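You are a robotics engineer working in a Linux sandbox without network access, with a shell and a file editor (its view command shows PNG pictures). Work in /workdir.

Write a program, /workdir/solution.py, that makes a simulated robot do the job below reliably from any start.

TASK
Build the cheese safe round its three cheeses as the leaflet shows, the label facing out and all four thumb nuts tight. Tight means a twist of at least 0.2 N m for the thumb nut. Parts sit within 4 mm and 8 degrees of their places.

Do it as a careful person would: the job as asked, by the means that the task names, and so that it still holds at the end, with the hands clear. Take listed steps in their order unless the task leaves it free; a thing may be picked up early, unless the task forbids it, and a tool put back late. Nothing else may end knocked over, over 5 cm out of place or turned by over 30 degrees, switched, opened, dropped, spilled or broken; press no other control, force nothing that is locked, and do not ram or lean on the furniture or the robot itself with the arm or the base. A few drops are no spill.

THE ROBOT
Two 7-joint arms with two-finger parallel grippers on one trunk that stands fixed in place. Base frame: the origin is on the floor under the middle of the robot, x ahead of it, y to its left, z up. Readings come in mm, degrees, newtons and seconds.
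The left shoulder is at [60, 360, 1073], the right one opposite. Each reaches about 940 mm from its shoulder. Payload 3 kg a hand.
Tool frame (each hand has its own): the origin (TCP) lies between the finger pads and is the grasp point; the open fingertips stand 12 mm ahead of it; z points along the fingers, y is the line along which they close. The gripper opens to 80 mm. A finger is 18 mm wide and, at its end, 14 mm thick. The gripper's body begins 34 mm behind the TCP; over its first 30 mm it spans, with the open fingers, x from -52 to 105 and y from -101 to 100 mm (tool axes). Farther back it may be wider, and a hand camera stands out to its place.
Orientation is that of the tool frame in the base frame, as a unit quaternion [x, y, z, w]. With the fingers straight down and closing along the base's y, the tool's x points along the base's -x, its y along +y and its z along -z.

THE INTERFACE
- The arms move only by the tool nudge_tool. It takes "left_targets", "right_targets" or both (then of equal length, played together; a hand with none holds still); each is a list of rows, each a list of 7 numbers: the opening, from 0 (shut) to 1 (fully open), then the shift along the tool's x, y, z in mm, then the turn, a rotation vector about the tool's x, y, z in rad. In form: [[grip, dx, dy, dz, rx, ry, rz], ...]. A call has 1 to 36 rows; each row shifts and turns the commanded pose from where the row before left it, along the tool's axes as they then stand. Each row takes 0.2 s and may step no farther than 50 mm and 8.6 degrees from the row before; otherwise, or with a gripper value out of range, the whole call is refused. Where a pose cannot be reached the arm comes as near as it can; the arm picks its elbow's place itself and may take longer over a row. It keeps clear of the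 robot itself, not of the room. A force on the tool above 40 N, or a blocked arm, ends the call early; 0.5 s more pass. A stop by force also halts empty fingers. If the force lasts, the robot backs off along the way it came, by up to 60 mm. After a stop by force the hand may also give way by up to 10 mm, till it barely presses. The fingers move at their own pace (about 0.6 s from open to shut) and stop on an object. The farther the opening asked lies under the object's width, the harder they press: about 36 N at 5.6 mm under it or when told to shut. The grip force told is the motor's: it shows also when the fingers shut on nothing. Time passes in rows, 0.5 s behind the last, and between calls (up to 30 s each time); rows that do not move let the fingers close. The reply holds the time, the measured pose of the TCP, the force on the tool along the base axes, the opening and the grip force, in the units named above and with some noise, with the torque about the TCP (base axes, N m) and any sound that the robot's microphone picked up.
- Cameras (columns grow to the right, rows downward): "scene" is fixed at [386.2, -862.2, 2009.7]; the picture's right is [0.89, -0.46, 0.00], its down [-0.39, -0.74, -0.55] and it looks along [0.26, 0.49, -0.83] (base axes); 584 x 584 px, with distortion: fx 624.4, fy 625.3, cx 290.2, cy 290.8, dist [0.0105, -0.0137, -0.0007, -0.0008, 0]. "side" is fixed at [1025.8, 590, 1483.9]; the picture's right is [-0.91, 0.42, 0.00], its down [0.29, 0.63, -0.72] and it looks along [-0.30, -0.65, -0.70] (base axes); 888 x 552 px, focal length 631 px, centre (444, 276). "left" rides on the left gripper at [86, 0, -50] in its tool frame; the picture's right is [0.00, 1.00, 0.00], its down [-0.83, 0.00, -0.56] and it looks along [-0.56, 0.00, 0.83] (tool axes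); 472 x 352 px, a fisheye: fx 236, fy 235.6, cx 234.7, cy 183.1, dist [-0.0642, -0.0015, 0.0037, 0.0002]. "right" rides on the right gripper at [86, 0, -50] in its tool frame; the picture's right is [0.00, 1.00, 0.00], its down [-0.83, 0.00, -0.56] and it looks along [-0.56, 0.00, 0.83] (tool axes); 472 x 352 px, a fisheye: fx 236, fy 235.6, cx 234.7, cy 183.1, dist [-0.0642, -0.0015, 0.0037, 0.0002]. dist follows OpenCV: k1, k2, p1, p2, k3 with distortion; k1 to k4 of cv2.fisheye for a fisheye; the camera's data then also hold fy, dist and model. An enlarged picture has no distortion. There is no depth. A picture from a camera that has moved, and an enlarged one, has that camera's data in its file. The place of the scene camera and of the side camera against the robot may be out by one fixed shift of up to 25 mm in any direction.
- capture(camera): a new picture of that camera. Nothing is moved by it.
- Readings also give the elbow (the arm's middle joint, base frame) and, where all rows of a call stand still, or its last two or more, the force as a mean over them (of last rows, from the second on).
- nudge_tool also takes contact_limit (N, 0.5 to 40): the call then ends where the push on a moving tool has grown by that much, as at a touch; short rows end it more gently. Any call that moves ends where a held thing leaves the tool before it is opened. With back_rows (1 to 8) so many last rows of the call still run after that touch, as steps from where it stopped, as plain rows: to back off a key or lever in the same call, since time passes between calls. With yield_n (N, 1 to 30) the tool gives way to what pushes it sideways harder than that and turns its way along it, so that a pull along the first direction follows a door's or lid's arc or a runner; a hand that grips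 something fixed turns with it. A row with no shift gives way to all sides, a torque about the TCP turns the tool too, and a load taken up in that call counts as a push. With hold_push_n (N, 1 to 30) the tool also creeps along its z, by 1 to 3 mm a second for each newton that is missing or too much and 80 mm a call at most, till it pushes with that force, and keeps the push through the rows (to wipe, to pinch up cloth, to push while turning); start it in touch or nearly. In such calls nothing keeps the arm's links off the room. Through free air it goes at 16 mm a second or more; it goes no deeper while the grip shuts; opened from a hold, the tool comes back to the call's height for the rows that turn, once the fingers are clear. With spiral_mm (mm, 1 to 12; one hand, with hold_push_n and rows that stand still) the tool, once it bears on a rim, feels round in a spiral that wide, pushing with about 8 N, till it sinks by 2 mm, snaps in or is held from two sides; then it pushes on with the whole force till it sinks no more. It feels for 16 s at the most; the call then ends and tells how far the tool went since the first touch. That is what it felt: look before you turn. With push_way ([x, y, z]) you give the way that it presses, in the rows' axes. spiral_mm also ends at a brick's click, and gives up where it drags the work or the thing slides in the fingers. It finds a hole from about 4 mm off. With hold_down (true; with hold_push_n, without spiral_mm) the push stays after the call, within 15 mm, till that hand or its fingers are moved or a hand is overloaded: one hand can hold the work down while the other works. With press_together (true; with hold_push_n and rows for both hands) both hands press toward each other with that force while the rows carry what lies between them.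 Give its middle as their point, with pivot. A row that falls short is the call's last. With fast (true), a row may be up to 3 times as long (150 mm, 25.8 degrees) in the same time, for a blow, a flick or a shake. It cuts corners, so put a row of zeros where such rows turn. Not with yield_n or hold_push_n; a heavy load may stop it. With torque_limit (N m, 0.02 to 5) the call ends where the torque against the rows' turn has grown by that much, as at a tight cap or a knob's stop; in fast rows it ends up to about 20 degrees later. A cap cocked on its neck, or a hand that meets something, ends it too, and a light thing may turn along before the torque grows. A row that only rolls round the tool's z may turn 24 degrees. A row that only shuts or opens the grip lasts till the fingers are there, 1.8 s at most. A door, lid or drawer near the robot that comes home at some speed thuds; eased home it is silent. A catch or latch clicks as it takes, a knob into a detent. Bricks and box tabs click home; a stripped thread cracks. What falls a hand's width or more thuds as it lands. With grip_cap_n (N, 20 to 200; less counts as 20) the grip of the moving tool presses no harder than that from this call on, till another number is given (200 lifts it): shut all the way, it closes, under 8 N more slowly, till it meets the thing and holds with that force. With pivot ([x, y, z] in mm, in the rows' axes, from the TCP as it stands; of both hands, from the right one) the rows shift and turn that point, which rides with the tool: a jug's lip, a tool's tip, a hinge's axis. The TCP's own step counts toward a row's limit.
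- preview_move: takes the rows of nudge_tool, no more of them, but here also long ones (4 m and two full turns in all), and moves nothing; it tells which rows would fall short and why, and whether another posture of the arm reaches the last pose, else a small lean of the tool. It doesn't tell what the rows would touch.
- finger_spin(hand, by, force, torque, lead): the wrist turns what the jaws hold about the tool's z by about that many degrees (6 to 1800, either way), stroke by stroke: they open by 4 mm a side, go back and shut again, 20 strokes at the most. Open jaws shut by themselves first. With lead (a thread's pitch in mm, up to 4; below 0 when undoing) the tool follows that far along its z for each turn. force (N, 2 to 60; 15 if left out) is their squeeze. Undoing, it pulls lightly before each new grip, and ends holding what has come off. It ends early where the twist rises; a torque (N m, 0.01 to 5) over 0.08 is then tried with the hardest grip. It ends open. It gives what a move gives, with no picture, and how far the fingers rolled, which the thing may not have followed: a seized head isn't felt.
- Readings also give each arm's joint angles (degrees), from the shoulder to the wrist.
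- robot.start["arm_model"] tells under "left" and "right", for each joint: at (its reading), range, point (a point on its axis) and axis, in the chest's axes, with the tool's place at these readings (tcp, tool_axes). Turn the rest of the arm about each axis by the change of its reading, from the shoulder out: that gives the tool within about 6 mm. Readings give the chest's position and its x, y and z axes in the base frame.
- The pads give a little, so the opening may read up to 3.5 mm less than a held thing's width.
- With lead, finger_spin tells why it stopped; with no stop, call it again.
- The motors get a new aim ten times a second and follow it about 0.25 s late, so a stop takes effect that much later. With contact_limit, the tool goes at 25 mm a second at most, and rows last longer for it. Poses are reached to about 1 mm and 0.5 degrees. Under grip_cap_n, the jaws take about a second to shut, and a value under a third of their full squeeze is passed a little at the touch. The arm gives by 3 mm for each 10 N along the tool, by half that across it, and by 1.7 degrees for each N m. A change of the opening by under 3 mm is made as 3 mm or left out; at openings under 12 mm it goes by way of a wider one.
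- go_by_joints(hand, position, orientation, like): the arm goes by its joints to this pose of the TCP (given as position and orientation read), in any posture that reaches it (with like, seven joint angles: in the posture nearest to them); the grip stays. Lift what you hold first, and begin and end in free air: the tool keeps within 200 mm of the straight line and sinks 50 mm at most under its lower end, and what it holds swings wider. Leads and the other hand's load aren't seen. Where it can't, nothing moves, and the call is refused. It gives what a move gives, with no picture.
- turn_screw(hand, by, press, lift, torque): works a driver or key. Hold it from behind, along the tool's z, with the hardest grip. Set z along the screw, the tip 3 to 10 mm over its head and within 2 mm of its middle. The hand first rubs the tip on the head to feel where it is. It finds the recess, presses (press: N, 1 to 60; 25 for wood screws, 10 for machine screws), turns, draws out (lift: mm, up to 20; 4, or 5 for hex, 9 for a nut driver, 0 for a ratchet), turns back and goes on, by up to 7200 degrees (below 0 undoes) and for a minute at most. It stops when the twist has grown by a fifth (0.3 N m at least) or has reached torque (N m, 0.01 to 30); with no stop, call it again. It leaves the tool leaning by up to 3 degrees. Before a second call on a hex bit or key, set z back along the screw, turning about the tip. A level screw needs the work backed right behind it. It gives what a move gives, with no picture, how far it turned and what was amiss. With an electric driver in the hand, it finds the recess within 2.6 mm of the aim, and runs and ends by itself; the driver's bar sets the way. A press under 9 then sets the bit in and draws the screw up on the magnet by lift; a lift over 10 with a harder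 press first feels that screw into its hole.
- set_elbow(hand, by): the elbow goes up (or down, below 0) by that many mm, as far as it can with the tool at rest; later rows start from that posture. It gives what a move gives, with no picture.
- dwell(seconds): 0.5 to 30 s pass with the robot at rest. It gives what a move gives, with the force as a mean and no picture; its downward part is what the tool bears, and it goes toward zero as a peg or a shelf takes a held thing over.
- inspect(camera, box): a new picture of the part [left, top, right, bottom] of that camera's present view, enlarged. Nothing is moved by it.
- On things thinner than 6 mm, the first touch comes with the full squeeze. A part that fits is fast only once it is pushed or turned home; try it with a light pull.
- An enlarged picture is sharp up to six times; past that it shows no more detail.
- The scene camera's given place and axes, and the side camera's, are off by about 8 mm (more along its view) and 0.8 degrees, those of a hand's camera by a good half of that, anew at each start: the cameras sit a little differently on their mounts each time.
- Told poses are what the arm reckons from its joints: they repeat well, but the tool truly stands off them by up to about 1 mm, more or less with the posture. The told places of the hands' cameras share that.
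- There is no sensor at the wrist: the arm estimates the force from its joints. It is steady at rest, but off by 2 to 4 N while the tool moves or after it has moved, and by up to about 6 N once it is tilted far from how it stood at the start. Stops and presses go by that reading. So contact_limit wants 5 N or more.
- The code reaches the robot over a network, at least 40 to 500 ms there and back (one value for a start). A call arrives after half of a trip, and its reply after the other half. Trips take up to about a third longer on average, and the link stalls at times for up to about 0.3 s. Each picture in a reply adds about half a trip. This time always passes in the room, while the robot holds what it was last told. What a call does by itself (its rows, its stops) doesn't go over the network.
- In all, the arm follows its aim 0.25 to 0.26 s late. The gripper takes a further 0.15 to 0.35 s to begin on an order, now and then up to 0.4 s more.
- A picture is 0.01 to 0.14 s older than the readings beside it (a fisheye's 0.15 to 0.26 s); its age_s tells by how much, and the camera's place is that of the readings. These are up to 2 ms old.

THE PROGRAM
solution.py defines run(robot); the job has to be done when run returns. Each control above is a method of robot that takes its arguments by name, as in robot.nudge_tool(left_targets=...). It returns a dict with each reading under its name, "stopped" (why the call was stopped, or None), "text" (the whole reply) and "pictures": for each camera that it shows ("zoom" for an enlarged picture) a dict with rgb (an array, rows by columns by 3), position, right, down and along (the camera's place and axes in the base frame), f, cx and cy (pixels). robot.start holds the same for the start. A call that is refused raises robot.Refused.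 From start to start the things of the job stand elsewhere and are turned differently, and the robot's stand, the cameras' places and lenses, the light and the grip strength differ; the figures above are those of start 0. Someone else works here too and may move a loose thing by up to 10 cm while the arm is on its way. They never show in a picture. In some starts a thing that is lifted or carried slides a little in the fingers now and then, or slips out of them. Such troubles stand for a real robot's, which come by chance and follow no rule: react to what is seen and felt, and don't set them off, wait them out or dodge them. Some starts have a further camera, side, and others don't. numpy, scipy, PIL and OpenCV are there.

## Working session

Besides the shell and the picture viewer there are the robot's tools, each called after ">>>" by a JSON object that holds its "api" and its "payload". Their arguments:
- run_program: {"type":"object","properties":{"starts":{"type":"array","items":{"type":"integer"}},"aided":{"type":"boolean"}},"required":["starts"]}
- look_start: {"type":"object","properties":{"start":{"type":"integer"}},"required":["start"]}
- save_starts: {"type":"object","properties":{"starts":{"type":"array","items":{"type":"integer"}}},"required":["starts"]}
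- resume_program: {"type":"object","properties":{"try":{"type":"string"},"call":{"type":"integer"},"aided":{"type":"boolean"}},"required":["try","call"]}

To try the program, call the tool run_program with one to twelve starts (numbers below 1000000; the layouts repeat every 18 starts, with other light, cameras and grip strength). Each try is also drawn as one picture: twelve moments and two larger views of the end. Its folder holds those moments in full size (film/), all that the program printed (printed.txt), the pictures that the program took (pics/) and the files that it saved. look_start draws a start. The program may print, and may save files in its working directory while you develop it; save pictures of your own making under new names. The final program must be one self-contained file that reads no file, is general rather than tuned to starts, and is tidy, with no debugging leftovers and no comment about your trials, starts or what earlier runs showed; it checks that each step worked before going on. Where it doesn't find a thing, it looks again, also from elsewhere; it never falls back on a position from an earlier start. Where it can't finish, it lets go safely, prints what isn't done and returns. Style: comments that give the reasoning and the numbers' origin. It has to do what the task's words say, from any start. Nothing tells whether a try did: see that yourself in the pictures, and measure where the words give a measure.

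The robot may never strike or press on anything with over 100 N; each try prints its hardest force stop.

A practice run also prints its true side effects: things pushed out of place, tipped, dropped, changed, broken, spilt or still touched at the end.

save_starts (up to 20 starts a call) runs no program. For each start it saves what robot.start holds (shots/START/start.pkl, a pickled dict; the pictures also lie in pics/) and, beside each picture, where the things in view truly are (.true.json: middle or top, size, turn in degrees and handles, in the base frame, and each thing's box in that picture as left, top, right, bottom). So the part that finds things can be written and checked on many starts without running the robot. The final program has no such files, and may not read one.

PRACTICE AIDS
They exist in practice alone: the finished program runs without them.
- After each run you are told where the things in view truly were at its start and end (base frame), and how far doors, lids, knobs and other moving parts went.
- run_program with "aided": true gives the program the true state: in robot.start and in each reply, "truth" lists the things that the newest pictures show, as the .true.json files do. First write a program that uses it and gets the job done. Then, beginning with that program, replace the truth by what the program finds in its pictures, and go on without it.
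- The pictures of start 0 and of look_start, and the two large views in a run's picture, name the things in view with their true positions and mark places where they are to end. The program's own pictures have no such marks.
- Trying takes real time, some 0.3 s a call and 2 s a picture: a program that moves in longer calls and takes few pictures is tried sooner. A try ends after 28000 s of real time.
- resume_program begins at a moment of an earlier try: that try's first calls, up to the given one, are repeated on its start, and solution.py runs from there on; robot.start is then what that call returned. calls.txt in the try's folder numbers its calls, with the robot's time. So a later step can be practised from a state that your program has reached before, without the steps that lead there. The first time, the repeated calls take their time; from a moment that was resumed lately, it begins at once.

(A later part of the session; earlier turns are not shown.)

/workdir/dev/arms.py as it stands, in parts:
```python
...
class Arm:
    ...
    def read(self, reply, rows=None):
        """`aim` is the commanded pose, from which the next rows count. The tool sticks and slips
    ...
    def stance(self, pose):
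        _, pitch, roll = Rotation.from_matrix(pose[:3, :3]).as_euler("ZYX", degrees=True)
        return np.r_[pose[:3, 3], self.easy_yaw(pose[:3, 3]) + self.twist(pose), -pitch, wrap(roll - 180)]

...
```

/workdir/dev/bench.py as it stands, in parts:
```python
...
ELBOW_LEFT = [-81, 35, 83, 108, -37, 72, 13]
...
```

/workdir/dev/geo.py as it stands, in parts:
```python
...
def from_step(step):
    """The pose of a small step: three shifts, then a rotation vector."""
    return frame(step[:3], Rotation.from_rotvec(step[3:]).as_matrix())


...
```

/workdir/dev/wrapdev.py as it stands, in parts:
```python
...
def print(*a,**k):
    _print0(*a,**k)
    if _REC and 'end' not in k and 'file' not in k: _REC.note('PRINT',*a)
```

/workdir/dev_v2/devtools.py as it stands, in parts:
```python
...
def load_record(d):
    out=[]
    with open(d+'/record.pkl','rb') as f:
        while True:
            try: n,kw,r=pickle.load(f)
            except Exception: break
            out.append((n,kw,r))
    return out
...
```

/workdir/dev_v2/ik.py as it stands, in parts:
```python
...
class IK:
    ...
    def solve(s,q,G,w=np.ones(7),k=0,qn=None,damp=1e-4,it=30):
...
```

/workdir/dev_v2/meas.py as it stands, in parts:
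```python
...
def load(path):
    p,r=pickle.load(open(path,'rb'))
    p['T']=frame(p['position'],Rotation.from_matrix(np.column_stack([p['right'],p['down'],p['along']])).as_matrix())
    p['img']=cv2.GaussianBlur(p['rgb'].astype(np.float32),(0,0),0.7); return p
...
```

```bash
cd /workdir; dev/lg 018_start41 13 14 170 | grep -v "make_out wide" | head -110; sed -n 1,60p dev/x5.py
```

```text
[360 666] ===== 13 short panel
[361 668] play l2 [ 640.4 470.6 1020.3 179.88 0.34 0.23] w19.4 g0.0 F[-1.8 2. 0.4] 
[364 675] play l10 [797.5 147.3 902. 204.42 -35.2 0.24] w19.4 g0.1 F[-1.6 2. 1.8] r20 [ 630.1 -540.8 1020. 180.11 -0. -0.34] w19.4 g0.0 F[-1.1 0. -0.6] 
[365 675] fit short panel sup 0.93 d [ 5.21 -0.37 0.07 0.04 -0.09 0.4 ] at [875.21 183.14 747.95 24.95 0.1 ]
[366 676] play l1 [811.6 152.7 888.5 204.8 -35.23 0.24] w19.4 g0.0 F[-1.8 2. 1. ] 
[367 678] play l7 [826.8 160.8 863.8 204.7 -34.86 -0.36] w19.4 g0.1 F[-1.8 2.1 0.6] CL7 
[368 680] play l1 [826.8 160.8 863.9 204.7 -34.86 -0.36] w6.4 g41.6 F[-1.7 2.1 0.7] 
[369 682] play l8 [826.6 160.7 895.5 204.7 -34.86 -0.36] w6.4 g40.5 F[-1.2 1.6 1.1] CL10 
[371 688] play l25 [780.3 -46.5 886.8 90.25 -34.82 -0.01] w6.4 g40.9 F[0.6 0.6 0.4] 
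[372 691] play l7 [781.1 -46.9 866.2 89.65 -34.79 -0.02] w6.4 g40.7 F[0.8 1. 1.4] CL7 
[373 694] play r10 [ 755.7 -185.1 939.5 204.24 0.14 0.09] w19.4 g0.1 F[-1. -0.2 0. ] 
[375 697] play r10 [ 781. -120.6 910.1 269.68 -0. 0. ] w19.4 g0.1 F[-1.2 0.3 0. ] 
[376 697] fit short panel sup 0.78 d [-4.07 -0.77 -0.36 -0.06 0.38 0.07] at [780.08 -96.02 749.83 -90.26 0.35]
[377 699] play r1 [ 779.4 -116.6 889.4 269.6 -0.32 -0. ] w19.4 g0.1 F[-0.7 1. -0.2] 
[378 701] play r6 [ 779.7 -116.5 864.1 270.16 -0.32 0. ] w19.4 g0.0 F[ 1.1 -0.2 0.6] CL7 
[379 702] play r1 [ 780.2 -116.6 864.2 269.84 -0.41 -0.08] w6.4 g40.5 F[ 3. -0.3 0.7] 
[380 704] play l1 [780.7 -47. 865.9 89.69 -34.82 -0.18] w19.4 g0.1 F[2.5 1. 1.7] 
[381 705] play l2 [780.8 -21.5 903. 89.69 -34.82 -0.18] w19.4 g0.1 F[1.7 0.3 1.6] 
[382 705] INJECT short panel right 11 36
[383 708] play r11 [ 699.7 -276.7 919. 232.72 -0.36 0.05] w6.4 g41.3 F[-0.4 0.8 0.1] l11 [ 661. 394. 1002.2 166.09 -5.53 -0.1 ] w19.4 g0.1 F[-0.5 1.2 1. ] 
[384 710] play r3 [ 700.4 -276.3 918.7 232.64 -0.22 14.07] w6.4 g41.4 F[-0.3 0.1 0.5] 
[385 712] play r3 [ 700.6 -276.7 918.8 232.54 -0.23 14.08] w26.4 g0.1 F[-0.4 -0.7 0.7] 
[385 712] PRINT Starting the step again: the held thing left the tool (injected).
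[386 713] play l2 [ 660.7 393.9 1002.1 166.09 -5.54 0.02] w19.4 g0.1 F[-0.2 1.8 0.7] r2 [ 700.6 -276.7 918.8 232.54 -0.23 14.08] w26.4 g0.1 F[-0.4 -0.6 0.4] 
[387 714] play r1 [ 700.6 -276.7 918.8 232.54 -0.23 14.08] w19.4 g0.2 F[-0.3 -0.7 0.6] 
[388 717] play r10 [ 700.3 -276.6 963.1 232.54 -0.23 14.08] w19.4 g0.0 F[-0.5 -0.6 -1.4] CL12 
[389 721] play r14 [ 767.8 -290.7 1009.6 333.18 0.16 -0.2 ] w79.8 g0.0 F[-0.2 0.7 -0.9] l3 [ 639.7 470.4 1020.4 180.11 0.23 0.11] w19.4 g0.2 F[-0.9 1.9 1.6] 
[391 725] play r14 [ 692.8 -308.5 1009.9 232.87 -0.31 -0.1 ] w79.8 g0.0 F[ 0.1 -0.4 0.2] 
[393 729] play r14 [ 689.2 -231.5 1009.9 132.72 0.26 -0.01] w79.8 g0.0 F[0.9 1.3 1. ] 
[395 738] play r5 [ 629.4 -125. 895. 143.78 0. 0.36] w79.8 g0.1 F[ 0.7 0.2 -0.1] 
[397 742] play r14 [ 646.8 -199.1 914.4 243.76 0.12 0.19] w79.8 g0.1 F[-0.2 0.3 0.6] 
[399 746] play r14 [ 717.7 -168.2 914.1 343.67 -0.11 -0.02] w79.8 g0.1 F[0.4 0.7 0.1] 
[400 746] make_out close short panel sup 0.75 middle [ 670.04 -153.21 752.63] yaw 16 tilt 92 up [-0.1 0.99 -0.04]
[401 759] play r22 [ 630. -540.1 1017.8 180. -0. -0.11] w79.8 g0.2 F[-0.5 -0.6 0.8] 
[403 772] play l11 [733.2 131.1 799.3 120. 0.37 -0.18] w38.3 g0.1 F[-1.3 1.4 1.2] r2 [ 629.3 -540.6 1020.1 179.66 0. -0.11] w79.8 g0.1 F[ 0.3 -0.1 -0.4] 
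[404 772] fit nut sup 0.98 d [ 2.17 -0.01 0.08 -0. -0. 0. ] at [735.03 131.25 740.06 0. 0. ]
[405 773] play l1 [735.4 131.4 775.3 120.16 -0.06 0.1 ] w38.3 g0.0 F[-0.3 0.3 1.1] 
[406 775] play l6 [735.2 131.5 754.4 120.16 -0.06 0.1 ] w38.3 g0.1 F[0.5 0.8 1.5] CL7 
[407 777] play l1 [735.2 131.5 754.5 120.16 -0.06 0.1 ] w23.8 g40.8 F[0.4 0.8 1.5] 
[408 778] play l1 [734.9 131.7 770. 120.16 -0.06 0.1 ] w23.8 g40.8 F[-1. 2.1 -0.9] 
[410 782] play l9 [630.4 90.6 774.1 120.1 -0.04 -0.16] w23.8 g41.1 F[-1.1 1.3 0.7] 
[411 782] hold nut sup 0.91 d(tool) [ 0. -0.13 -0.76 0. -0. 0. ] at [-0.12 -0.13 13.68 0. 0.06 0. ]
[412 783] play l1 [630.7 90.5 758.5 119.59 -0.14 -0.21] w23.8 g41.1 F[-0.8 2.1 0.5] 
[413 785] play l4 [629.8 90.4 754.5 120.1 -0.04 -0.16] w23.8 g41.3 F[0.4 2.9 3.7] CL7 
[414 786] play l1 [629.8 90.2 753. 120.1 -0.04 -0.16] w37.7 g0.1 F[-1.2 2.5 1.4] 
[415 787] play l2 [629.3 90.1 797.1 120.1 -0.04 -0.16] w37.7 g0.1 F[-0.5 1.9 0.8] 
[416 787] fit nut sup 1.00 d [ 0.12 0.05 0.08 0. 0. -0. ] at [629.89 90.08 740.08 120. 0. ]
[417 792] play r14 [620.5 -17.4 797.6 270. 0.16 0.16] w38.3 g0.2 F[-0.1 0.4 1. ] l11 [ 642. 470.4 1020.1 179.89 0.11 0. ] w37.7 g0.0 F[-1.6 2.6 0.4] 
[418 792] fit nut sup 0.84 d [ 1.1 1.61 0.08 0. 0. -0. ] at [621.73 -14.75 740.01 -0. 0. ]
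[419 793] play r1 [621.4 -14.9 774.3 269.84 0.24 0.08] w38.3 g0.1 F[-0.1 1.3 -0.6] 
[420 795] play r5 [621.5 -15.3 754.5 269.84 0.24 0.08] w38.3 g0.0 F[ 0.9 -0.2 1.1] CL7 
[421 796] play r1 [621.5 -15.4 754.5 269.92 0. -0.32] w24.1 g40.8 F[1. 0.3 0.9] 
[422 797] play r1 [621.8 -15. 769.1 269.92 0. -0.32] w24.1 g40.4 F[0.1 0.4 0.2] 
[424 803] play r20 [ 800.4 -260.5 774.5 270. -0.32 0. ] w24.1 g41.3 F[-0.3 1. 0.1] 
[425 803] hold nut sup 0.74 d(tool) [ 0. -0.24 -0.32 0. -0. 0. ] at [-0.65 -0.24 14.17 0. -0. 0. ]
[426 804] play r1 [ 800.4 -260. 759.3 270. 0.24 -0.08] w24.1 g41.2 F[-0.4 -0.7 -0.4] 
[427 806] play r4 [ 800.1 -261. 754.5 270. 0.24 -0.08] w24.1 g41.0 F[ 1.2 -0.3 -0.2] CL7 
[428 807] play r1 [ 800.1 -261.1 754.6 270. -0.24 0.08] w38.0 g0.0 F[ 1. -0.1 0.3] 
[429 808] play r3 [ 799.8 -260.9 799. 270. -0.24 0.08] w38.0 g0.0 F[ 0.3 0. -0.3] 
[430 808] fit nut sup 0.95 d [ 1.24 0.12 0.11 -0. 0. 0. ] at [ 800.12 -261.24 740.11 -90. 0. ]
[431 812] play r13 [668.7 34.8 798.5 255.46 0.14 0.18] w38.0 g0.0 F[ 0.5 0.5 -0.5] 
[432 812] fit nut sup 0.92 d [ 1.48 0.21 0.1 -0. -0. 0. ] at [670.67 35.07 740.07 0. 0. ]
[433 814] play r1 [670.3 34.7 775.4 254.79 0.14 0.18] w38.0 g0.1 F[ 1. -0.1 1.1] 
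[434 816] play r6 [670.5 35.5 755.3 254.89 0.14 0.18] w38.0 g0.1 F[ 1.7 -0.2 2.4] CL7 
[435 817] play r1 [670.5 35.8 755. 254.89 0.02 -0.16] w24.1 g41.6 F[0.8 0. 2.5] 
[436 818] play r1 [670.5 34.7 769. 254.89 0.09 -0.07] w24.1 g41.1 F[ 2.1 -0.9 0.7] 
[438 826] play r23 [ 739.9 -249.2 774.4 300.1 -0.02 0.26] w24.1 g41.0 F[ 1. -0.5 0.7] 
[439 826] hold nut sup 0.84 d(tool) [ 0. -0.13 -1.03 0. -0. -0. ] at [ 0.65 -0.13 13.89 0. -0.02 -0. ]
[440 828] play r1 [ 740.1 -248.9 759.3 300. -0.02 0.26] w24.1 g41.5 F[ 0.1 -0.4 1.2] 
[441 829] play r4 [ 739.6 -249.4 754.7 300. -0.02 0.26] w24.1 g40.8 F[-0.2 0.6 6.2] CL7 
[442 831] play r1 [ 739.4 -249.5 754.6 300. -0.02 0.26] w38.3 g0.2 F[0.4 0. 1.4] 
[443 833] play r3 [ 739.1 -249.1 797.7 300. -0.03 -0.41] w38.3 g0.0 F[-0.6 -0.1 -0.6] 
[444 833] fit nut sup 0.92 d [-0.73 -0.33 0.07 -0. 0. 0. ] at [ 739.35 -249.53 740.07 -60. 0. ]
[445 838] play l12 [722.9 70.8 799.7 149.98 -0.08 -0.14] w37.7 g0.1 F[0.1 1.7 0.2] r22 [ 630.4 -540.5 1019.8 179.89 -0.23 -0. ] w38.3 g0.1 F[-0.4 1. 0.4] 
[446 838] fit nut sup 0.85 d [ 1.97 -0.1 0.13 0. 0. 0. ] at [725.1 70.99 740.03 -0. 0. ]
[447 840] play l1 [725.2 71.5 774.6 149.98 0.05 0.25] w37.7 g0.0 F[-0.8 1.7 1.7] 
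[448 842] play l5 [724.7 70.9 755.1 149.98 0.05 0.25] w37.7 g0.1 F[-1. 1.3 1.9] CL7 
[449 843] play l1 [724.8 70.7 755.4 149.98 0.17 -0.19] w24.1 g41.0 F[-0.6 0.9 2. ] 
[450 844] play l1 [725.1 71. 770.6 149.98 0.17 -0.19] w24.1 g41.4 F[-1.2 1.7 0.4] 
[452 848] play l12 [640. -30.1 775.5 90. -0. 0. ] w24.1 g40.8 F[-0.5 2. 0.3] 
[453 848] hold nut sup 0.93 d(tool) [ 0. -0.25 -0.48 0. -0. -0. ] at [-0.16 -0.25 14.89 0. -0.17 -0. ]
[454 850] play l1 [640.4 -30.1 760.4 90. -0. 0. ] w24.1 g40.8 F[0.8 1.9 0.7] 
[455 852] play l5 [640.7 -29.8 755.5 90. -0. -0.16] w24.1 g40.7 F[-1. 2.4 3.6] CL7 
[456 853] play l1 [640.5 -29.8 753.9 90. -0. -0.16] w38.0 g0.1 F[0.5 1.5 0.7] 
[457 854] play l2 [640.8 -30. 798.6 90. -0. -0.16] w38.0 g0.0 F[0.4 1.2 1.6] 
[458 854] fit nut sup 0.88 d [-0.12 -0.17 0.11 -0. -0. -0. ] at [640.17 -30.12 740.11 90. 0. ]
[459 859] play r16 [ 669.5 -152.3 793.5 195.99 0.32 -0.16] w80.0 g0.0 F[1.1 0.8 0.7] l14 [ 641.1 469.1 1022. 179.89 0.11 -0.11] w38.0 g0.0 F[-0.1 1.7 1.1] 
[460 860] play r5 [ 669.8 -153.6 776.8 195.87 0.21 -0.15] w80.0 g0.0 F[1.3 1.5 0.5] CL7 
[461 864] STOP
[461 864] play r19 [ 670.1 -153.7 767.2 196.1 -0.11 0.02] w80.0 g0.1 F[ 0.5 -0.1 -0.2] CL7 
[463 876] play r51 [603. 69.4 758.2 325.56 0.14 -0.08] w79.8 g0.1 F[ 2.1 2.5 13.1] {'hold_push_n': 15, 'push_way': [0.0019805921970669233, 0.00028008374503976695, 0.99999
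[464 877] play r2 [601.4 66.9 790.5 325.7 0.14 -0.08] w80.0 g0.1 F[ 0.7 -0.3 -0.1] 
[465 878] play l2 [ 641.2 469. 1021.9 179.77 0.11 -0.11] w38.0 g0.0 F[0.5 0.7 1.8] r2 [601.3 67.1 790.8 325.7 0.14 -0.08] w80.0 g0.0 F[ 0.5 -0.1 0.1] 
[466 880] play l2 [ 639.5 469.9 1020.1 179.89 0.11 -0.11] w38.0 g0.1 F[0.4 1.5 1.7] 
[468 888] play l11 [ 556.2 46.4 1009. 206.6 -0.06 0.25] w80.0 g0.1 F[-1.1 1. 1.4] r20 [ 631.6 -540.6 1015.9 179.89 0. -0.34] w80.0 g0.1 F[-0.5 0. 0.5] 
[470 892] play l14 [ 587.9 116.8 1010.3 106.58 0.28 0.21] w80.0 g0.0 F[-0.8 1.3 0.8] 
[472 896] play l14 [ 652.4 74.4 1009.7 6.77 -0.22 0.24] w80.0 g0.1 F[-0.5 1.8 2.2] 
[474 902] play l4 [656.5 74. 894.7 7. 0.23 -0.01] w80.0 g0.1 F[-0.7 1.8 1.2] 
[476 906] play l14 [592.3 115.5 894.6 107.09 -0.16 0.02] w80.0 g0.1 F[0.1 2.1 2.3] 
[478 910] play l14 [561.2 45.1 895.1 206.71 -0.03 -0.11] w80.0 g0.0 F[0. 1.6 0.9] 
[479 910] make_out close short panel sup 0.89 middle [607.05 67.86 743.83] yaw 145 tilt 90 up [ 0. 1. -0.]
[480 918] play l11 [ 639.9 469.7 1019.9 179.89 0.11 0.34] w80.0 g0.1 F[-1.6 1.7 -0.4] 
[483 926] play l16 [487. 44.7 746. 100.28 -0.14 -89.58] w30.2 g0.0 F[-0.9 1.8 1.8] 
[484 928] play l1 [505. 47.8 744.6 100.33 0.25 -89.79] w30.2 g0.0 F[-0.5 0.4 2.9] 
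[485 930] play l6 [528.4 53.4 743.7 100.33 -0.15 -90.33] w30.2 g0.1 F[-2.5 2. 2.8] CL7 
[486 932] play l1 [528.3 53.5 743.5 100.33 -0.02 -90.23] w6.4 g41.2 F[-2.4 2. 2.8] 
[487 934] play l8 [528.6 53.2 775.9 100.27 -0.07 -90.17] w6.4 g40.7 F[0.6 2.3 0.9] CL10 
[489 940] play l22 [759.5 -23.9 888.2 89.96 -44.79 -0.11] w6.4 g40.7 F[2.8 0.4 2.4] 
[490 942] play l6 [760.3 -23.8 868.2 89.85 -44.82 -0.15] w6.4 g40.9 F[1.2 0.6 2.3] CL7 
[491 944] play r10 [ 734. -163.9 937.6 205.18 0.05 0.22] w18.6 g0.1 F[-0.6 0. -0.1] 

# ---- dev: drop injection
import re as _re
_S=int((_re.findall(r'start(\d+)$',_os.getcwd())or[-1])[0]); _RNG=np.random.default_rng(_S)
_CH=['goat cheese','ashed cheese','washed cheese']; _PA=['long panel','short panel','labelled panel']; _NU=[f'nut {i}' for i in (1,2,3,4)]; _PO=[f'post {i}' for i in (1,2,3,4)]
# plan: ({kind: which of them (in order of first taking) are dropped}, skipped steps)
PLANS={'pa':({'panel':(0,2)},['roof']+_NU),'pb':({'panel':(1,3)},['roof']+_NU),
       'cheese':({'cheese':(0,1,2),'post':(0,3)},_PA+['roof']+_NU),
       'nut':({'nut':(0,1,2,3),'roof':(),'rack':(0,)},_PA),
       'drag':({'post':(1,2),'panel':(0,)},['roof']+_NU)}
exec(INJECT_SRC)
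SKIPS={s:PLANS[k][1] for s,k in INJECT.items()}
_DROP=PLANS[INJECT[_S]][0] if _S in INJECT else {}; _DONE=set(); _SEEN={}; _HAND={}
_play1=Rig.play
def _inject(s,rows,**o):
    for arm,own in rows.items():
        p=arm.held
        if not p or o: continue
        k=p.kind.split()[-1]; seen=_SEEN.setdefault(k,[])
        if id(p) not in seen: seen.append(id(p)); _HAND[id(p)]='left' if arm.name=='left' and _RNG.random()<(.5 if k=='panel' else .3) else 'right'
        if seen.index(id(p)) in _DROP.get(k,()) and id(p) not in _DONE and len(own)>=8 and not isinstance(arm.grip,Makeshift) and arm.name in(_HAND[id(p)],'right'):
            _DONE.add(id(p)); i=max(int(len(own)*(_RNG.uniform(.3,.95) if arm.name=='left' else _RNG.uniform(.15,.6))),2)
            _REC.note('INJECT',p.kind,arm.name,i,len(own))
            _play1(s,{a:q[:i] for a,q in rows.items() if q[:i]})
            if k!='rack':
                cloud=s.cloud(); st=arm.stance(arm.aim); ang={'panel':14,'post':20}.get(k,70); opts=[]
                for up in (0,15,30,50):
                    for sg in _RNG.permutation([1,-1]):
                        t=raised(arm.aim,up)@turn('x' if k=='panel' else 'y',sg*ang)
                        if clearance(t,arm.span+16,cloud,p)>8 and table_clearance(t,arm.span+16,p)>(22 if k in('panel','post') else 5) and arm.reaches(t,15) and (arm.want_of_bend(t)<12 or k=='panel'): opts.append((up,t))
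                if opts: _play1(s,{arm:arm.rows([raised(arm.aim,opts[0][0]),opts[0][1]],20)})
            arm.opening=min(arm.width+20,80); _play1(s,{arm:arm.still(3)})
            return 'the held thing left the tool (injected)'
    return _play1(s,rows,**o)
Rig.play=_inject
if INJECT.get(_S)=='nut':
    def _sn(s,rod):
        arm=s.right; nut=next((n for n in s.loose('nut') if s.is_on_rod(n,rod)),None)
        if nut is None or not (arm.held or s.take(arm,nut,nut_grips())): nut=s.start_nut(rod)
        s.leave(arm); s.stroke(nut,22.); s.let_go(arm); nut.seat=inverse(s.base.pose)@nut.pose
    Builder.set_nut=_sn
if INJECT.get(_S)=='drag':
    def _pull(s,part,d):
        aim=part.middle[:2]+d
        try: s.drag(part,lambda carried,yaws:20*(np.linalg.norm(carried(part.shape.middle)[...,:2]-aim,axis=-1)-8).clip(0))
        except Failure as e: print('DRAGTEST',e)
        _REC.note('DRAGGED',part.kind,'aim',aim,'got',part.middle)
    _pr0,_fb0=Builder.park_roof,Builder.fetch_base; _ONCE=set()
    def _pr(s):
        if 'roof' not in _ONCE: _ONCE.add('roof'); _pull(s,s.all_of('roof')[0],(-35,-20))
        _pr0(s)
    def _fb(s):
        if 'base' not in _ONCE: _ONCE.add('base'); _pull(s,s.base,(-15,-40))
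        _fb0(s)
    Builder.park_roof,Builder.fetch_base=_pr,_fb
```

```bash
cd /workdir/dev; cat ik.py load.py ed.py build.py; cat fake.py; cat fakeall.sh fsum.sh
```

```text
import numpy as np, pickle
from scipy.spatial.transform import Rotation as _R
class IK:
    def __init__(s,m,chest=(0,0,1073)):
        s.q0=np.radians(m['at']); s.rng=np.radians(m['range']); s.p=np.array(m['point'])+chest; s.a=np.array(m['axis'],float); s.a/=np.linalg.norm(s.a,axis=1)[:,None]
        s.T=np.eye(4); u,_,v=np.linalg.svd(np.array(m['tool_axes']).T); s.T[:3,:3]=u@v; s.T[:3,3]=np.array(m['tcp'])+chest
    def fk(s,q):
        M=np.eye(4); P=[];A=[]
        Rs=_R.from_rotvec(s.a*(q-s.q0)[:,None]).as_matrix()
        for i in range(7):
            P.append(M[:3,:3]@s.p[i]+M[:3,3]); A.append(M[:3,:3]@s.a[i])
            E=np.eye(4); E[:3,:3]=Rs[i]; E[:3,3]=s.p[i]-Rs[i]@s.p[i]; M=M@E
        T=M@s.T; A=np.array(A); P=np.array(P)
        return T,np.vstack([np.cross(A,T[:3,3]-P).T/1000,A.T]),P
    def solve(s,q,G,w=np.ones(7),k=0,qn=None,damp=1e-4,it=30):
        for i in range(it):
            T,J,_=s.fk(q); e=np.r_[(G[:3,3]-T[:3,3])/1000,_R.from_matrix(G[:3,:3]@T[:3,:3].T).as_rotvec()]
            if np.abs(e).max()<2e-4 and i: break
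            Jw=J*w; Ji=w[:,None]*Jw.T@np.linalg.inv(Jw@Jw.T+damp*np.eye(6)); d=Ji@e
            if k and i==0: d=d+(np.eye(7)-Ji@J)@(k*(qn-q))
            d*=min(1,.3/max(np.abs(d).max(),1e-9)); q=np.clip(q+d,*s.rng.T)
        return q,np.abs(e).max()
# offline loader: exec all sources + devtools, and load checkpoints
import sys,pickle,io
D='/workdir/dev/'
for f in 'geo shapes vision finder arms routes bench builder devtools'.split(): exec(compile(open(D+f+'.py').read(),D+f+'.py','exec'))
class _Up(pickle.Unpickler):
    def persistent_load(s,i):
        return None if i=='robot' else TOPPLED[i[6:]] if i[:6]=='topld:' else SHAPES.get(i[6:],SHAPES['nut']) if i[:6]=='shape:' else globals()[i[6:]]
def ck(run,i): return _Up(open(f'/workdir/runs/{run}/ck{i:02d}.pkl','rb')).load()
def P_(P): return np.r_[P[:3,3],yaw_of(P),tilt_of(P)]
def sub(path, pairs):
    path='/workdir/dev/'+path; s=open(path).read()
    for a,b in pairs:
        assert s.count(a)==1,(path,a,s.count(a))
        s=s.replace(a,b)
    open(path,'w').write(s)
def cut(path,a,b,new):
    path='/workdir/dev/'+path; s=open(path).read(); i=s.index(a); j=s.index(b,i) if b else len(s)
    open(path,'w').write(s[:i]+new+s[j:])
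#!/usr/bin/env python3
"""build.py [final] [stop=N] [resume=RUN:step] [skip=a,b] [extra=file]"""
import sys,pickle,base64,pickletools,io
D='/workdir/dev/'; A=dict((a.split('=',1)+[''])[:2] for a in sys.argv[1:])
src=''.join(open(D+f+'.py').read() for f in 'geo shapes vision finder arms routes bench builder'.split())
if 'final' not in A:
    res='None'
    if 'resume' in A:
        run,i=A['resume'].split(':'); raw=open(f'/workdir/runs/{run}/ck{int(i):02d}.pkl','rb').read()
        f=io.BytesIO(raw)
        for op,_,_ in pickletools.genops(f): pass
        n=pickle.load(f); res=repr((int(i),n,base64.b64encode(raw).decode())); print('resume at call',n)
    src+=open(D+'rec.py').read()+open(D+'wrapdev.py').read()
    src+=f"RESUME={res}\nSTOP={A.get('stop',99)}\nSKIP={A.get('skip','').split(',')}\nONLY=[{A.get('only','')}]\nEXTRA=None\n"
    if 'extra' in A: src+=open(D+A['extra']).read()
open('/workdir/solution.py','w').write(src); compile(src,'solution.py','exec')
#!/usr/bin/env python3
"""Kinematic smoke test of solution.py (dev build): blank pictures, fits pretend to succeed."""
import sys,os,pickle,copy,json,glob,time
import numpy as np
from scipy.spatial.transform import Rotation as R
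S=int(sys.argv[1]); os.makedirs('/tmp/fake_start%d'%S,exist_ok=True); os.chdir('/tmp/fake_start%d'%S); S%=18
G={'__name__':'sol'}; 
import types; M=types.ModuleType('sol'); sys.modules['sol']=M; G=M.__dict__
exec(compile(open('/workdir/solution.py').read(),'solution.py','exec'),G)
exec(open('/workdir/dev/devtools.py').read(),G)
globals().update({k:v for k,v in G.items() if k not in('print','__name__')})
exec(open('/workdir/dev/ik.py').read())
class Fake:
    class Refused(Exception): pass
    def __init__(s):
        s.start=pickle.load(open(f'/workdir/shots/{S}/start.pkl','rb')); s.t=0
        s.P={h:frame(s.start[h+'_position'],R.from_quat(s.start[h+'_orientation']).as_matrix()) for h in('left','right')}
        s.mount={h:inverse(s.P[h])@told_pose(s.start['pictures'][h]) for h in s.P}
        s.w={h:80. for h in s.P}; s.g={h:0 for h in s.P}; s.n=0; s.pics=0
        s.ik={h:IK(s.start['arm_model'][h]) for h in s.P}; s.q={h:s.ik[h].solve(np.radians(s.start[h+'_joint angles']),s.P[h])[0] for h in s.P}
    def rep(s,**k):
        r=dict(clock=s.t,stopped=None,text='',pictures={},truth=[dict(name=n,centre=[740,-100,750],yaw=s.n*40,foot_top_z=[740,760]) for n in ('thumb nut','grooved post','goat cheese','ashed cheese','washed cheese','short gauze panel','labelled gauze panel')])
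        for h,P in s.P.items():
            r.update({h+'_position':list(P[:3,3]),h+'_orientation':list(R.from_matrix(P[:3,:3]).as_quat()),h+'_gripper_width':s.w[h],h+'_grip_force':s.g[h],h+'_contact_force':[0,0,0],h+'_moment':[0,0,.01*s.g[h]],h+'_joint angles':list(np.degrees(s.q[h]))})
        r.update(k); return r
    def nudge_tool(s,left_targets=None,right_targets=None,**o):
        for h,rows in(('left',left_targets),('right',right_targets)):
            if not rows: continue
            assert 1<=len(rows)<=36
            for r in rows:
                assert 0<=r[0]<=1 and np.linalg.norm(r[1:4])<=50 and np.degrees(np.linalg.norm(r[4:]))<=(24 if not any(r[1:6]) else 8.6),r
                s.P[h]=s.P[h]@from_step(np.array(r[1:]))
                if any(r[1:]):
                    s.q[h],e=s.ik[h].solve(s.q[h],s.P[h]); q=np.degrees(s.q[h]); JS.append((h,*q))
                    if (e>2e-3 or q[5]<6) and s.n!=WARN[0]: WARN[0]=s.n; print('  !! joints',h,'miss' if e>2e-3 else 'wrist',q.round().astype(int).tolist(),getattr(B[0],h).stance(s.P[h]).round().astype(int).tolist(),getattr(getattr(B[0],h).held,'kind',''))
                if watch(h,s.P[h],r,o): s.w[h]=0; s.g[h]=0; return s.rep(stopped='the held thing left the tool')
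            w=80*rows[-1][0]; s.w[h]=w; s.g[h]=0
            if WIDTH[h] is not None:
                if w<WIDTH[h]: s.w[h]=WIDTH[h]; s.g[h]=30
                elif 'nut' not in str(getattr(B[0],h).grip and getattr(B[0],h).grip.width==25 and 'nut'): WIDTH[h]=None
            a=getattr(B[0],h)
            if a.spare_reach(s.P[h][:3,3],s.P[h][:3,2])<0: print('  !! out of reach',h,a.stance(s.P[h]))
        s.t+=.2*len(left_targets or right_targets)+.8; s.n+=1
        return s.rep()
    def pic(s,h):
        p=dict(s.start['pictures'][h]); E=s.P[h]@s.mount[h]
        p.update(position=E[:3,3],right=E[:3,0],down=E[:3,1],along=E[:3,2]); s.t+=.5; s.pics+=1
        return p
    def capture(s,camera): return s.rep(pictures={camera:s.pic(camera)})
    def inspect(s,camera,box): return s.rep(pictures={'zoom':s.pic(camera)})
    def go_by_joints(s,hand,position,orientation,like): s.P[hand]=frame(position,R.from_quat(orientation).as_matrix()); s.q[hand]=s.ik[hand].solve(np.radians(like),s.P[hand],it=99)[0]; return s.rep()
    def preview_move(s,left_targets=None,right_targets=None):
        h='left' if left_targets else 'right'; P,q=s.P[h],s.q[h]; rows=left_targets or right_targets; assert 1<=len(rows)<=36
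        for r in rows:
            for k in range(3):
                q,e=s.ik[h].solve(q,P@from_step(np.array(r[1:])*(k+1)/3))
            P=P@from_step(np.array(r[1:]))
            if e>2e-3: print('  !! preview short',h); return {h+' hand would fall short':'x','pictures':{}}
        return {'pictures':{}}
    def dwell(s,seconds): s.t+=seconds; return s.rep()
    def finger_spin(s,hand,by,**k):
        s.P[hand]=s.P[hand]@shift(z=k.get('lead',0)*by/360); s.t+=30; return s.rep(**{'fingers rolled':100})
JS=[]; WARN=[0]; STAT={}; RNG=np.random.default_rng(int(sys.argv[1])); A=dict(a.split('=') for a in sys.argv if '=' in a); FELL=set()
def fake_search(s,part):
    others=[p for p in s.in_room() if p is not part]; k=part.kind
    if part in FELL:
        FELL.discard(part)
        for i in range(500):
            shape=TOPPLED.get(k,SHAPES[k]); att=turn('x',RNG.choice([90,-90]) if k in TOPPLED else RNG.choice([180,90]) if k=='nut' else 103 if k=='ashed cheese' else RNG.choice([180,90]) if 'cheese' in k else 0)
            yaw=yaw_of(part.pose)+RNG.normal()*25 if k in PANELS else RNG.uniform(0,360)
            g=Part(k,placed(*(part.middle[:2]+RNG.normal(size=2)*(40+i)),TABLE,yaw)@shape.resting(att),shape=shape)
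            if g.middle[0]>590 and clearance(shift(0,0,3000),0,s.cloud([part]))>0 and nearest_box(apply(inverse(g.pose),s.cloud([part])),np.array([[g.shape.low,g.shape.high]]),9)>3: break
        part.pose,part.shape=g.pose,shape
    elif k in('roof','base','rack'): part.pose=placed(*part.place[:2],ground_at(part.middle,others),yaw_of(part.pose))
    elif k not in PANELS:
        t=tilt_of(part.pose); up=part.pose[:3,2]
        if t<(11 if k=='post' else 45): part.shape=SHAPES[k]; att=np.eye(4)
        else: att=turn('z',np.degrees(np.arctan2(up[1],up[0])))@turn('y',90 if t<112 or k=='post' else 180)
        part.pose=shift(*part.middle[:2],ground_at(part.middle,others))@part.shape.resting(att)
    else: part.pose=shift(z=TABLE+3-part.middle[2])@part.pose
    print('\n  search',k,part.middle.round(),'yaw %.0f tilt %.0f'%(yaw_of(part.pose),tilt_of(part.pose)),'t',round(s.robot._r.t))
Bench.search=fake_search
def watch(h,P,r,o):
    b=B[0]; a=getattr(b,h)
    if not b.parts or np.linalg.norm(r[1:4])<6 or o: return
    if a.held and a.held.kind.split()[-1] in A.get('drop','').split(',') and WIDTH[h] and RNG.random()<float(A.get('p',.02)):
        WIDTH[h]=None; FELL.add(a.held); return True
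    if a.held:
        low=apply(P@a.held.pose,a.held.shape.hull)[:,2].min()-TABLE; t=STAT.setdefault(a.held.kind.split()[-1],np.zeros(3)); t+=np.linalg.norm(r[1:4])*np.array([1,low>40,low>100])
    if 'clear' in sys.argv and not(a.squeeze>2 and not a.held):
        c=clearance(P,a.width,b.cloud(),a.held); t=table_clearance(P,a.width,a.held)
        if min(c,t)<2.5: print('  !! close',h,a.held and a.held.kind,round(c,1),round(t,1),a.stance(P).round(),min(b.in_room(),key=lambda p:clearance(P,a.width,apply(p.pose,p.shape.skin),a.held)).kind)
    if a.spare_reach(P[:3,3],P[:3,2])<2 or abs(a.twist(P))>152: print('  !! reach/twist',h,a.stance(P).round(),a.twist(P))
if 'like' in A: G['ELBOW_LEFT']=eval(A['like'])
WIDTH={'left':None,'right':None}; B=[None]
_c0=Bench.close_on
def close_on(s,arm,part,grip): WIDTH[arm.name]=grip.width; return _c0(s,arm,part,grip)
Bench.close_on=close_on
f0=G['fit']
def fit_(views,freedoms,*a,**k):
    b={p:p.pose for p in freedoms}
    if 'real' in sys.argv: f0(views,freedoms,*a,**k)
    for p in b: p.pose=b[p]
    return {p:1. for p in b}
EndFace.measured_pose=lambda s:s.pose; EndFace.moved_since=lambda s,e:0; G['label_side']=lambda v,p:-1
G['fit']=fit_; G['fit_held']=lambda *a:1.
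def survey(s):
    B[0]=s; s.parts=[p for p in truth_parts(S) if p.kind in SHAPES]
    for p in s.parts:
        if p.kind in('base','roof','rack') : p.pose=nearest_turn(p.pose,-90,180)
        if 'cheese' in p.kind: goat=p; p.pose=placed(*p.place,-90)
    nuts=s.all_of('nut')
    while len(s.all_of('nut'))<4:
        q=np.r_[RNG.uniform((630,-20),(730,80)),TABLE]
        if np.linalg.norm((s.cloud()-q)[:,:2],axis=1).min()>RNG.uniform(25,50): s.parts.append(Part('nut',shift(*q)))
    ch=s.all_of(*CHEESES); d=ch[0].place-ch[1].place
    s.parts.append(Part('slate',placed(*np.mean([c.place[:2] for c in ch],0),TABLE,np.degrees(np.arctan2(d[1],d[0])))))
    s.parts+=[Part('stand',p.pose@shift(z=-8)) for p in s.all_of(*PANELS)]
    for k in A.get('move','').split(','):
        for p in s.all_of(k)[:2]:
            P0=p.pose
            for i in range(300):
                a=RNG.normal()*.6; p.pose=shift(*(100-i/4)*np.array([np.cos(a),np.sin(a)]))@P0
                if apply(p.pose,p.shape.hull)[:,0].max()<1000 and nearest_box(apply(inverse(p.pose),s.cloud([p])),np.array([[p.shape.low,p.shape.high]]),39)>20: break
            else: p.pose=P0
            print('  search moved',k,p.place.round())
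    for a in s.arms: a.camera.table_tone=np.array([0,0,5.])
Builder.survey=survey
_pl0=Rig.play
def _pl(s,rows,**o):
    r=_pl0(s,rows,**o)
    if r and 'injected' in r:
        for a in rows:
            if a.held: FELL.add(a.held); WIDTH[a.name]=None
    return r
Rig.play=_pl
_sd0=Bench.stand_down
def _sd(s):
    with open('end.pkl','wb') as f: G['_Pk'](f).dump(s)
    _sd0(s)
Bench.stand_down=_sd
r=Fake(); t=time.time(); G['run'](r); print('\nsim',r.t,'moves',r.n,'pics',r.pics,'cpu',time.time()-t)
for h in('left','right'):
    J_=np.array([j[1:] for j in JS if j[0]==h]); print('RANGE',h,J_.min(0).round().astype(int).tolist(),J_.max(0).round().astype(int).tolist())
print({k:v.round().tolist() for k,v in STAT.items()})
print(''.join(l.split('PRINT')[0][-700:] for l in open('log.txt').read().split('EXC')[1:]))
#!/bin/bash
# fakeall.sh offset args...
o=$1; shift; cd /workdir/dev
for s in 0 1 2 3 4 5 6 7 8; do python3 fake.py $((s+o)) "$@" > /tmp/f$s.txt 2>&1; done & for s in 9 10 11 12 13 14 15 16 17; do python3 fake.py $((s+o)) "$@" > /tmp/f$s.txt 2>&1; done; wait
for s in $(seq 0 17); do echo "== $s" $(grep -oE "FAILED.{0,90}|sim [0-9]*|cpu [0-9]*" /tmp/f$s.txt | head -3) "|" $(grep -E "^  search" /tmp/f$s.txt | sed -E 's/  search //; s/panel//; s/ t [0-9]+//; s/\. / /g; s/ +/ /g' | head -${1:-5} | tr '\n' ';'); grep -oE "!! .*|Starting.*" /tmp/f$s.txt | grep -v "None.*base\|left the tool\|right roof 25" | sed 's/Starting the step again//' | cut -c1-100| head -${2:-3}; done
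```

```bash
cd /workdir; for d in runs/01[4-8]_start*; do n=$(grep -c "the held thing left the tool; the\|has left the fingers" $d/printed.txt); m=$(grep -c "isn't where it was" $d/printed.txt); echo -n "$(basename $d):$n/$m "; done; echo; grep -h "held thing left the tool; the" -B3 runs/01[6-8]_start*/log.txt | grep -c stopped
```

```text
014_start18:2/0 014_start19:1/0 014_start20:3/0 014_start21:0/0 014_start22:0/0 014_start23:0/0 015_start0:0/0 015_start2:0/0 015_start21:0/0 015_start23:0/0 015_start4:0/0 015_start5:0/0 016_start18:8/0 016_start20:3/1 016_start24:0/0 016_start25:1/0 017_start26:0/0 017_start27:0/0 017_start28:0/1 017_start29:1/0 017_start30:3/1 017_start31:2/0 017_start32:5/0 017_start33:0/1 017_start34:2/0 017_start35:0/0 017_start36:0/0 017_start37:0/0 018_start38:0/0 018_start39:0/0 018_start40:3/0 018_start41:3/1 018_start42:5/1 018_start43:0/0 018_start44:0/1 018_start45:4/0 018_start46:1/0 018_start47:0/1 018_start48:1/0 018_start49:0/0 
81
```

```bash
cd /workdir/dev; cat > /tmp/j1.py <<'E'
exec(open('/workdir/dev/load.py').read()); exec(open('/workdir/dev/ik.py').read())
np.set_printoptions(suppress=True,precision=0,linewidth=200)
st=pickle.load(open('/workdir/shots/0/start.pkl','rb')); A=Arm('left',st)
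for run in ('018_start39','018_start41','018_start42','018_start48'):
    rec=load_record('/workdir/runs/'+run); print(run); show=0
    for i,(n,kw,r) in enumerate(rec):
        if not isinstance(r,dict): continue
        if n=='go_by_joints' and kw['hand']=='left' and kw['like']==ELBOW_LEFT: show=9
        if n=='preview_move' and show: print('   preview',{k:v for k,v in r.items() if k not in('pictures','text')}); continue
        if show and 'left_position' in r and (n=='go_by_joints' or 'left_targets' in kw):
            show-=1; A.read(r); print(i,n[:5],A.stance(A.pose),'J',np.array(A.joints),'E',np.array(r['left_elbow']))
E
python3 /tmp/j1.py | cut -c1-420
```

```text
018_start39
371 go_by [ 640.  470. 1060.  180.   -0.   -0.] J [-81.  32.  82. 108. -34.  70.  12.] E [ 168.  524. 1334.]
   preview {'stopped': None, 'every row is in reach': ''}
373 nudge [474.  -6. 744. 101.  -0. -90.] J [-82. -63. 146. 117. -86.  60.  84.] E [  65.   44. 1157.]
374 nudge [486.  -2. 745. 101.  -0. -90.] J [-83. -63. 145. 117. -87.  59.  85.] E [  69.   44. 1155.]
375 nudge [518.   2. 744. 101.   0. -90.] J [-86. -65. 144. 114. -90.  57.  85.] E [  88.   43. 1145.]
376 nudge [518.   2. 744. 101.   0. -90.] J [-86. -65. 144. 114. -90.  57.  85.] E [  88.   43. 1146.]
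377 nudge [518.   2. 776. 101.   0. -90.] J [-84. -61. 141. 118. -91.  56.  84.] E [  80.   49. 1170.]
   preview {'stopped': None, 'left hand would fall short': 'row 15, 16, 17 (row 15: joint 3, 6 at its end (1 is at the shoulder); short by 14.0 mm and 8.0 degrees; another posture of the arm reaches the last pose)'}
   preview {'stopped': None, 'every row is in reach': ''}
380 nudge [ 518.    4. 1110.  101.    0.  -90.] J [ -58.   -2.  112.  134. -108.   71.   48.] E [ 104.  286. 1388.]
382 nudge [675. -74. 886.  93. -34. -22.] J [-144.  -57.  163.   62. -126.  -33.   93.] E [ 323.  197. 1178.]
383 nudge [675. -74. 886.  93. -34. -22.] J [-144.  -57.  163.   62. -126.  -33.   93.] E [ 323.  197. 1178.]
018_start41
481 go_by [ 640.  470. 1060.  180.   -0.   -0.] J [-81.  32.  82. 109. -34.  70.  12.] E [ 168.  523. 1334.]
   preview {'stopped': None, 'every row is in reach': ''}
483 nudge [487.  45. 746. 100.  -0. -90.] J [  17.   60.   34.  128. -137.  113.   71.] E [ 342.  225. 1169.]
484 nudge [505.  48. 745. 100.   0. -90.] J [  17.   60.   33.  126. -138.  111.   71.] E [ 343.  228. 1170.]
485 nudge [528.  53. 744. 100.  -0. -90.] J [  16.   60.   31.  124. -140.  108.   70.] E [ 345.  233. 1170.]
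486 nudge [528.  54. 744. 100.  -0. -90.] J [  16.   60.   31.  124. -140.  108.   70.] E [ 345.  233. 1170.]
487 nudge [529.  53. 776. 100.  -0. -90.] J [  14.   55.   34.  128. -139.  108.   69.] E [ 339.  244. 1197.]
   preview {'stopped': None, 'every row is in reach': ''}
489 nudge [760. -24. 888.  90. -45.  -0.] J [-21.  85.  75.  73. -43.  46. -58.] E [ 384.  397. 1077.]
490 nudge [760. -24. 868.  90. -45.  -0.] J [-20.  85.  72.  73. -40.  44. -61.] E [ 385.  392. 1075.]
498 nudge [761. -23. 868.  90. -45.  -0.] J [-19.  85.  72.  73. -40.  44. -61.] E [ 385.  392. 1075.]
752 go_by [ 640.  470. 1060.  180.    0.   -0.] J [-81.  32.  81. 108. -34.  70.  12.] E [ 170.  524. 1334.]
   preview {'stopped': None, 'every row is in reach': ''}
754 nudge [481.  63. 744. 105.  -0. -90.] J [-85. -61. 146. 124. -88.  60.  90.] E [  77.   47. 1166.]
755 nudge [491.  67. 744. 104.  -0. -90.] J [-85. -62. 145. 124. -90.  59.  90.] E [  81.   47. 1163.]
756 nudge [522.  75. 744. 104.  -0. -90.] J [-88. -64. 143. 121. -93.  58.  91.] E [ 100.   46. 1155.]
757 nudge [522.  75. 744. 104.  -0. -90.] J [-88. -64. 143. 121. -93.  57.  91.] E [ 100.   46. 1155.]
758 nudge [522.  75. 776. 104.  -0. -90.] J [-87. -58. 141. 125. -94.  57.  90.] E [  94.   55. 1183.]
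   preview {'stopped': None, 'left hand would fall short': 'row 13, 14, 15, 16, 17, 18 (row 13: joint 3, 5, 7 at its end (1 is at the shoulder); short by 10.0 mm and 9.0 degrees; another posture of the arm reaches the last pose)'}
   preview {'stopped': None, 'every row is in reach': ''}
761 nudge [ 523.   75. 1111.  104.   -0.  -90.] J [ -62.   17.  114.  143. -117.   85.   44.] E [ 156.  379. 1385.]
763 nudge [761.  34. 883.  90. -45.  -0.] J [-29.  84.  74.  80. -42.  46. -61.] E [ 376.  442. 1082.]
764 nudge [760.  35. 864.  90. -45.  -0.] J [-28.  85.  72.  79. -40.  44. -63.] E [ 377.  439. 1077.]
018_start42
486 go_by [ 640.  471. 1060.  180.   -0.   -0.] J [-81.  32.  82. 108. -34.  70.  12.] E [ 168.  524. 1334.]
   preview {'stopped': None, 'every row is in reach': ''}
488 nudge [489. -28. 743. 133.  -0. -90.] J [-84. -76. 141.  92. -40.  73.  53.] E [  75.   34. 1088.]
489 nudge [498. -21. 743. 133.   0. -90.] J [-84. -76. 140.  93. -41.  72.  53.] E [  79.   34. 1089.]
490 nudge [523.   2. 743. 133.  -0. -90.] J [-85. -76. 138.  95. -42.  68.  54.] E [  89.   35. 1086.]
491 nudge [523.   2. 743. 133.  -0. -90.] J [-85. -76. 138.  95. -42.  68.  54.] E [  89.   35. 1086.]
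492 nudge [523.   2. 776. 133.  -0. -90.] J [-84. -72. 137.  99. -43.  68.  53.] E [  82.   37. 1113.]
   preview {'stopped': None, 'left hand would fall short': 'row 17, 18, 19, 20 (row 17: joint 3, 6 at its end (1 is at the shoulder); short by 11.0 mm and 10.0 degrees; another posture of the arm reaches the last pose)'}
   preview {'stopped': None, 'every row is in reach': ''}
495 nudge [ 523.   -0. 1110.  133.   -0.  -90.] J [-64. -36. 113. 113. -60.  76.  33.] E [  37.  137. 1310.]
498 nudge [ 523.    0. 1110.  133.   -0.  -90.] J [-64. -36. 113. 113. -60.  76.  34.] E [  37.  136. 1310.]
   preview {'stopped': None, 'every row is in reach': ''}
500 nudge [745. 297. 898. 197. -46.  -0.] J [-132.  -43.  129.  117.  -40.  -12.   78.] E [ 277.  213. 1268.]
018_start48
```

```bash
cd /workdir/dev; cat > /tmp/j2.py <<'E'
exec(open('/workdir/dev/load.py').read()); exec(open('/workdir/dev/ik.py').read())
np.set_printoptions(suppress=True,precision=0,linewidth=200)
st=pickle.load(open('/workdir/shots/0/start.pkl','rb')); A=Arm('left',st); K=IK(st['arm_model']['left'])
for run,idx in (('018_start39',(373,380,382)),('018_start41',(483,489,754,761,763)),('018_start42',(488,495,500))):
    rec=load_record('/workdir/runs/'+run); print(run); last=None
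    for i,(n,kw,r) in enumerate(rec):
        if not isinstance(r,dict) or 'left_position' not in r: continue
        if i in idx:
            A.read(last); P=A.pose
            out=[]
            for k,qn in ((0,None),(0.02,np.radians([0,0,0,120,0,60,0])),(0.1,np.radians([0,0,0,120,0,60,0]))):
                q=np.radians(A.joints); q=K.solve(q,P)[0]; Q=P
                for row in kw['left_targets']:
                    for s in (1,2): q,e=K.solve(q,Q@from_step(np.array(row[1:])*s/2),k=k,qn=qn)
                    Q=Q@from_step(np.array(row[1:]))
                out.append(np.degrees(q))
            print(i,np.array(r['left_joint angles']),*out)
        last=r
E
python3 /tmp/j2.py | cut -c1-420
```

```text
018_start39
373 [-82. -63. 146. 117. -86.  60.  84.] [-91. -59. 154. 117. -92.  67.  84.] [-67. -75. 132. 118. -71.  44.  81.] [  54.   53.    8.  118. -112.   93.   80.]
380 [ -58.   -2.  112.  134. -108.   71.   48.] [ -57.   -2.  110.  134. -108.   71.   48.] [-43. -46.  85. 133. -86.  33.  53.] [-47. -82.  82. 140. -31.   3.  19.]
382 [-144.  -57.  163.   62. -126.  -33.   93.] [-142.  -73.  144.   45.  -89.  -33.   78.] [-145.  -83.  138.   23.  -99.  -33.   99.] [-114.  -67.  122.   77.  106.   72. -105.]
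018_start41
483 [  17.   60.   34.  128. -137.  113.   71.] [  17.   61.   34.  128. -137.  113.   71.] [  29.   56.   25.  127. -128.  106.   77.] [  49.   51.    7.  125. -116.   93.   84.]
489 [-21.  85.  75.  73. -43.  46. -58.] [-21.  87.  77.  73. -46.  47. -57.] [-18.  78.  66.  74. -29.  42. -64.] [-12.  67.  53.  75.  -6.  39. -76.]
754 [-85. -61. 146. 124. -88.  60.  90.] [-95. -56. 156. 125. -95.  70.  90.] [-70. -72. 134. 125. -77.  46.  88.] [  48.   51.    9.  126. -113.   95.   84.]
761 [ -62.   17.  114.  143. -117.   85.   44.] [ -63.   17.  115.  143. -117.   84.   45.] [-38. -40.  77. 140. -95.  37.  57.] [-48. -84.  79. 148. -34.  -2.  22.]
763 [-29.  84.  74.  80. -42.  46. -61.] [-155.  -76.  146.   39.  -92.  -33.   72.] [-155.  -75.  146.   40.  -92.  -33.   72.] [ 23.  79. -42.  30. -99. -33.  87.]
018_start42
488 [-84. -76. 141.  92. -40.  73.  53.] [-84. -76. 141.  92. -41.  73.  53.] [-70. -90. 126.  94. -17.  65.  40.] [ 66.  65.  -4.  89. -72.  95.  64.]
495 [-64. -36. 113. 113. -60.  76.  33.] [-64. -36. 113. 114. -59.  75.  33.] [-55. -63.  95. 117. -33.  58.  19.] [-54. -73.  91. 118. -20.  53.  10.]
500 [-132.  -43.  129.  117.  -40.  -12.   78.] [-132.  -43.  129.  117.  -43.  -12.   81.] [-132.  -42.  137.  121.   -2.  -12.   41.] [-132.  -42.  136.  121.   -3.  -12.   42.]
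```

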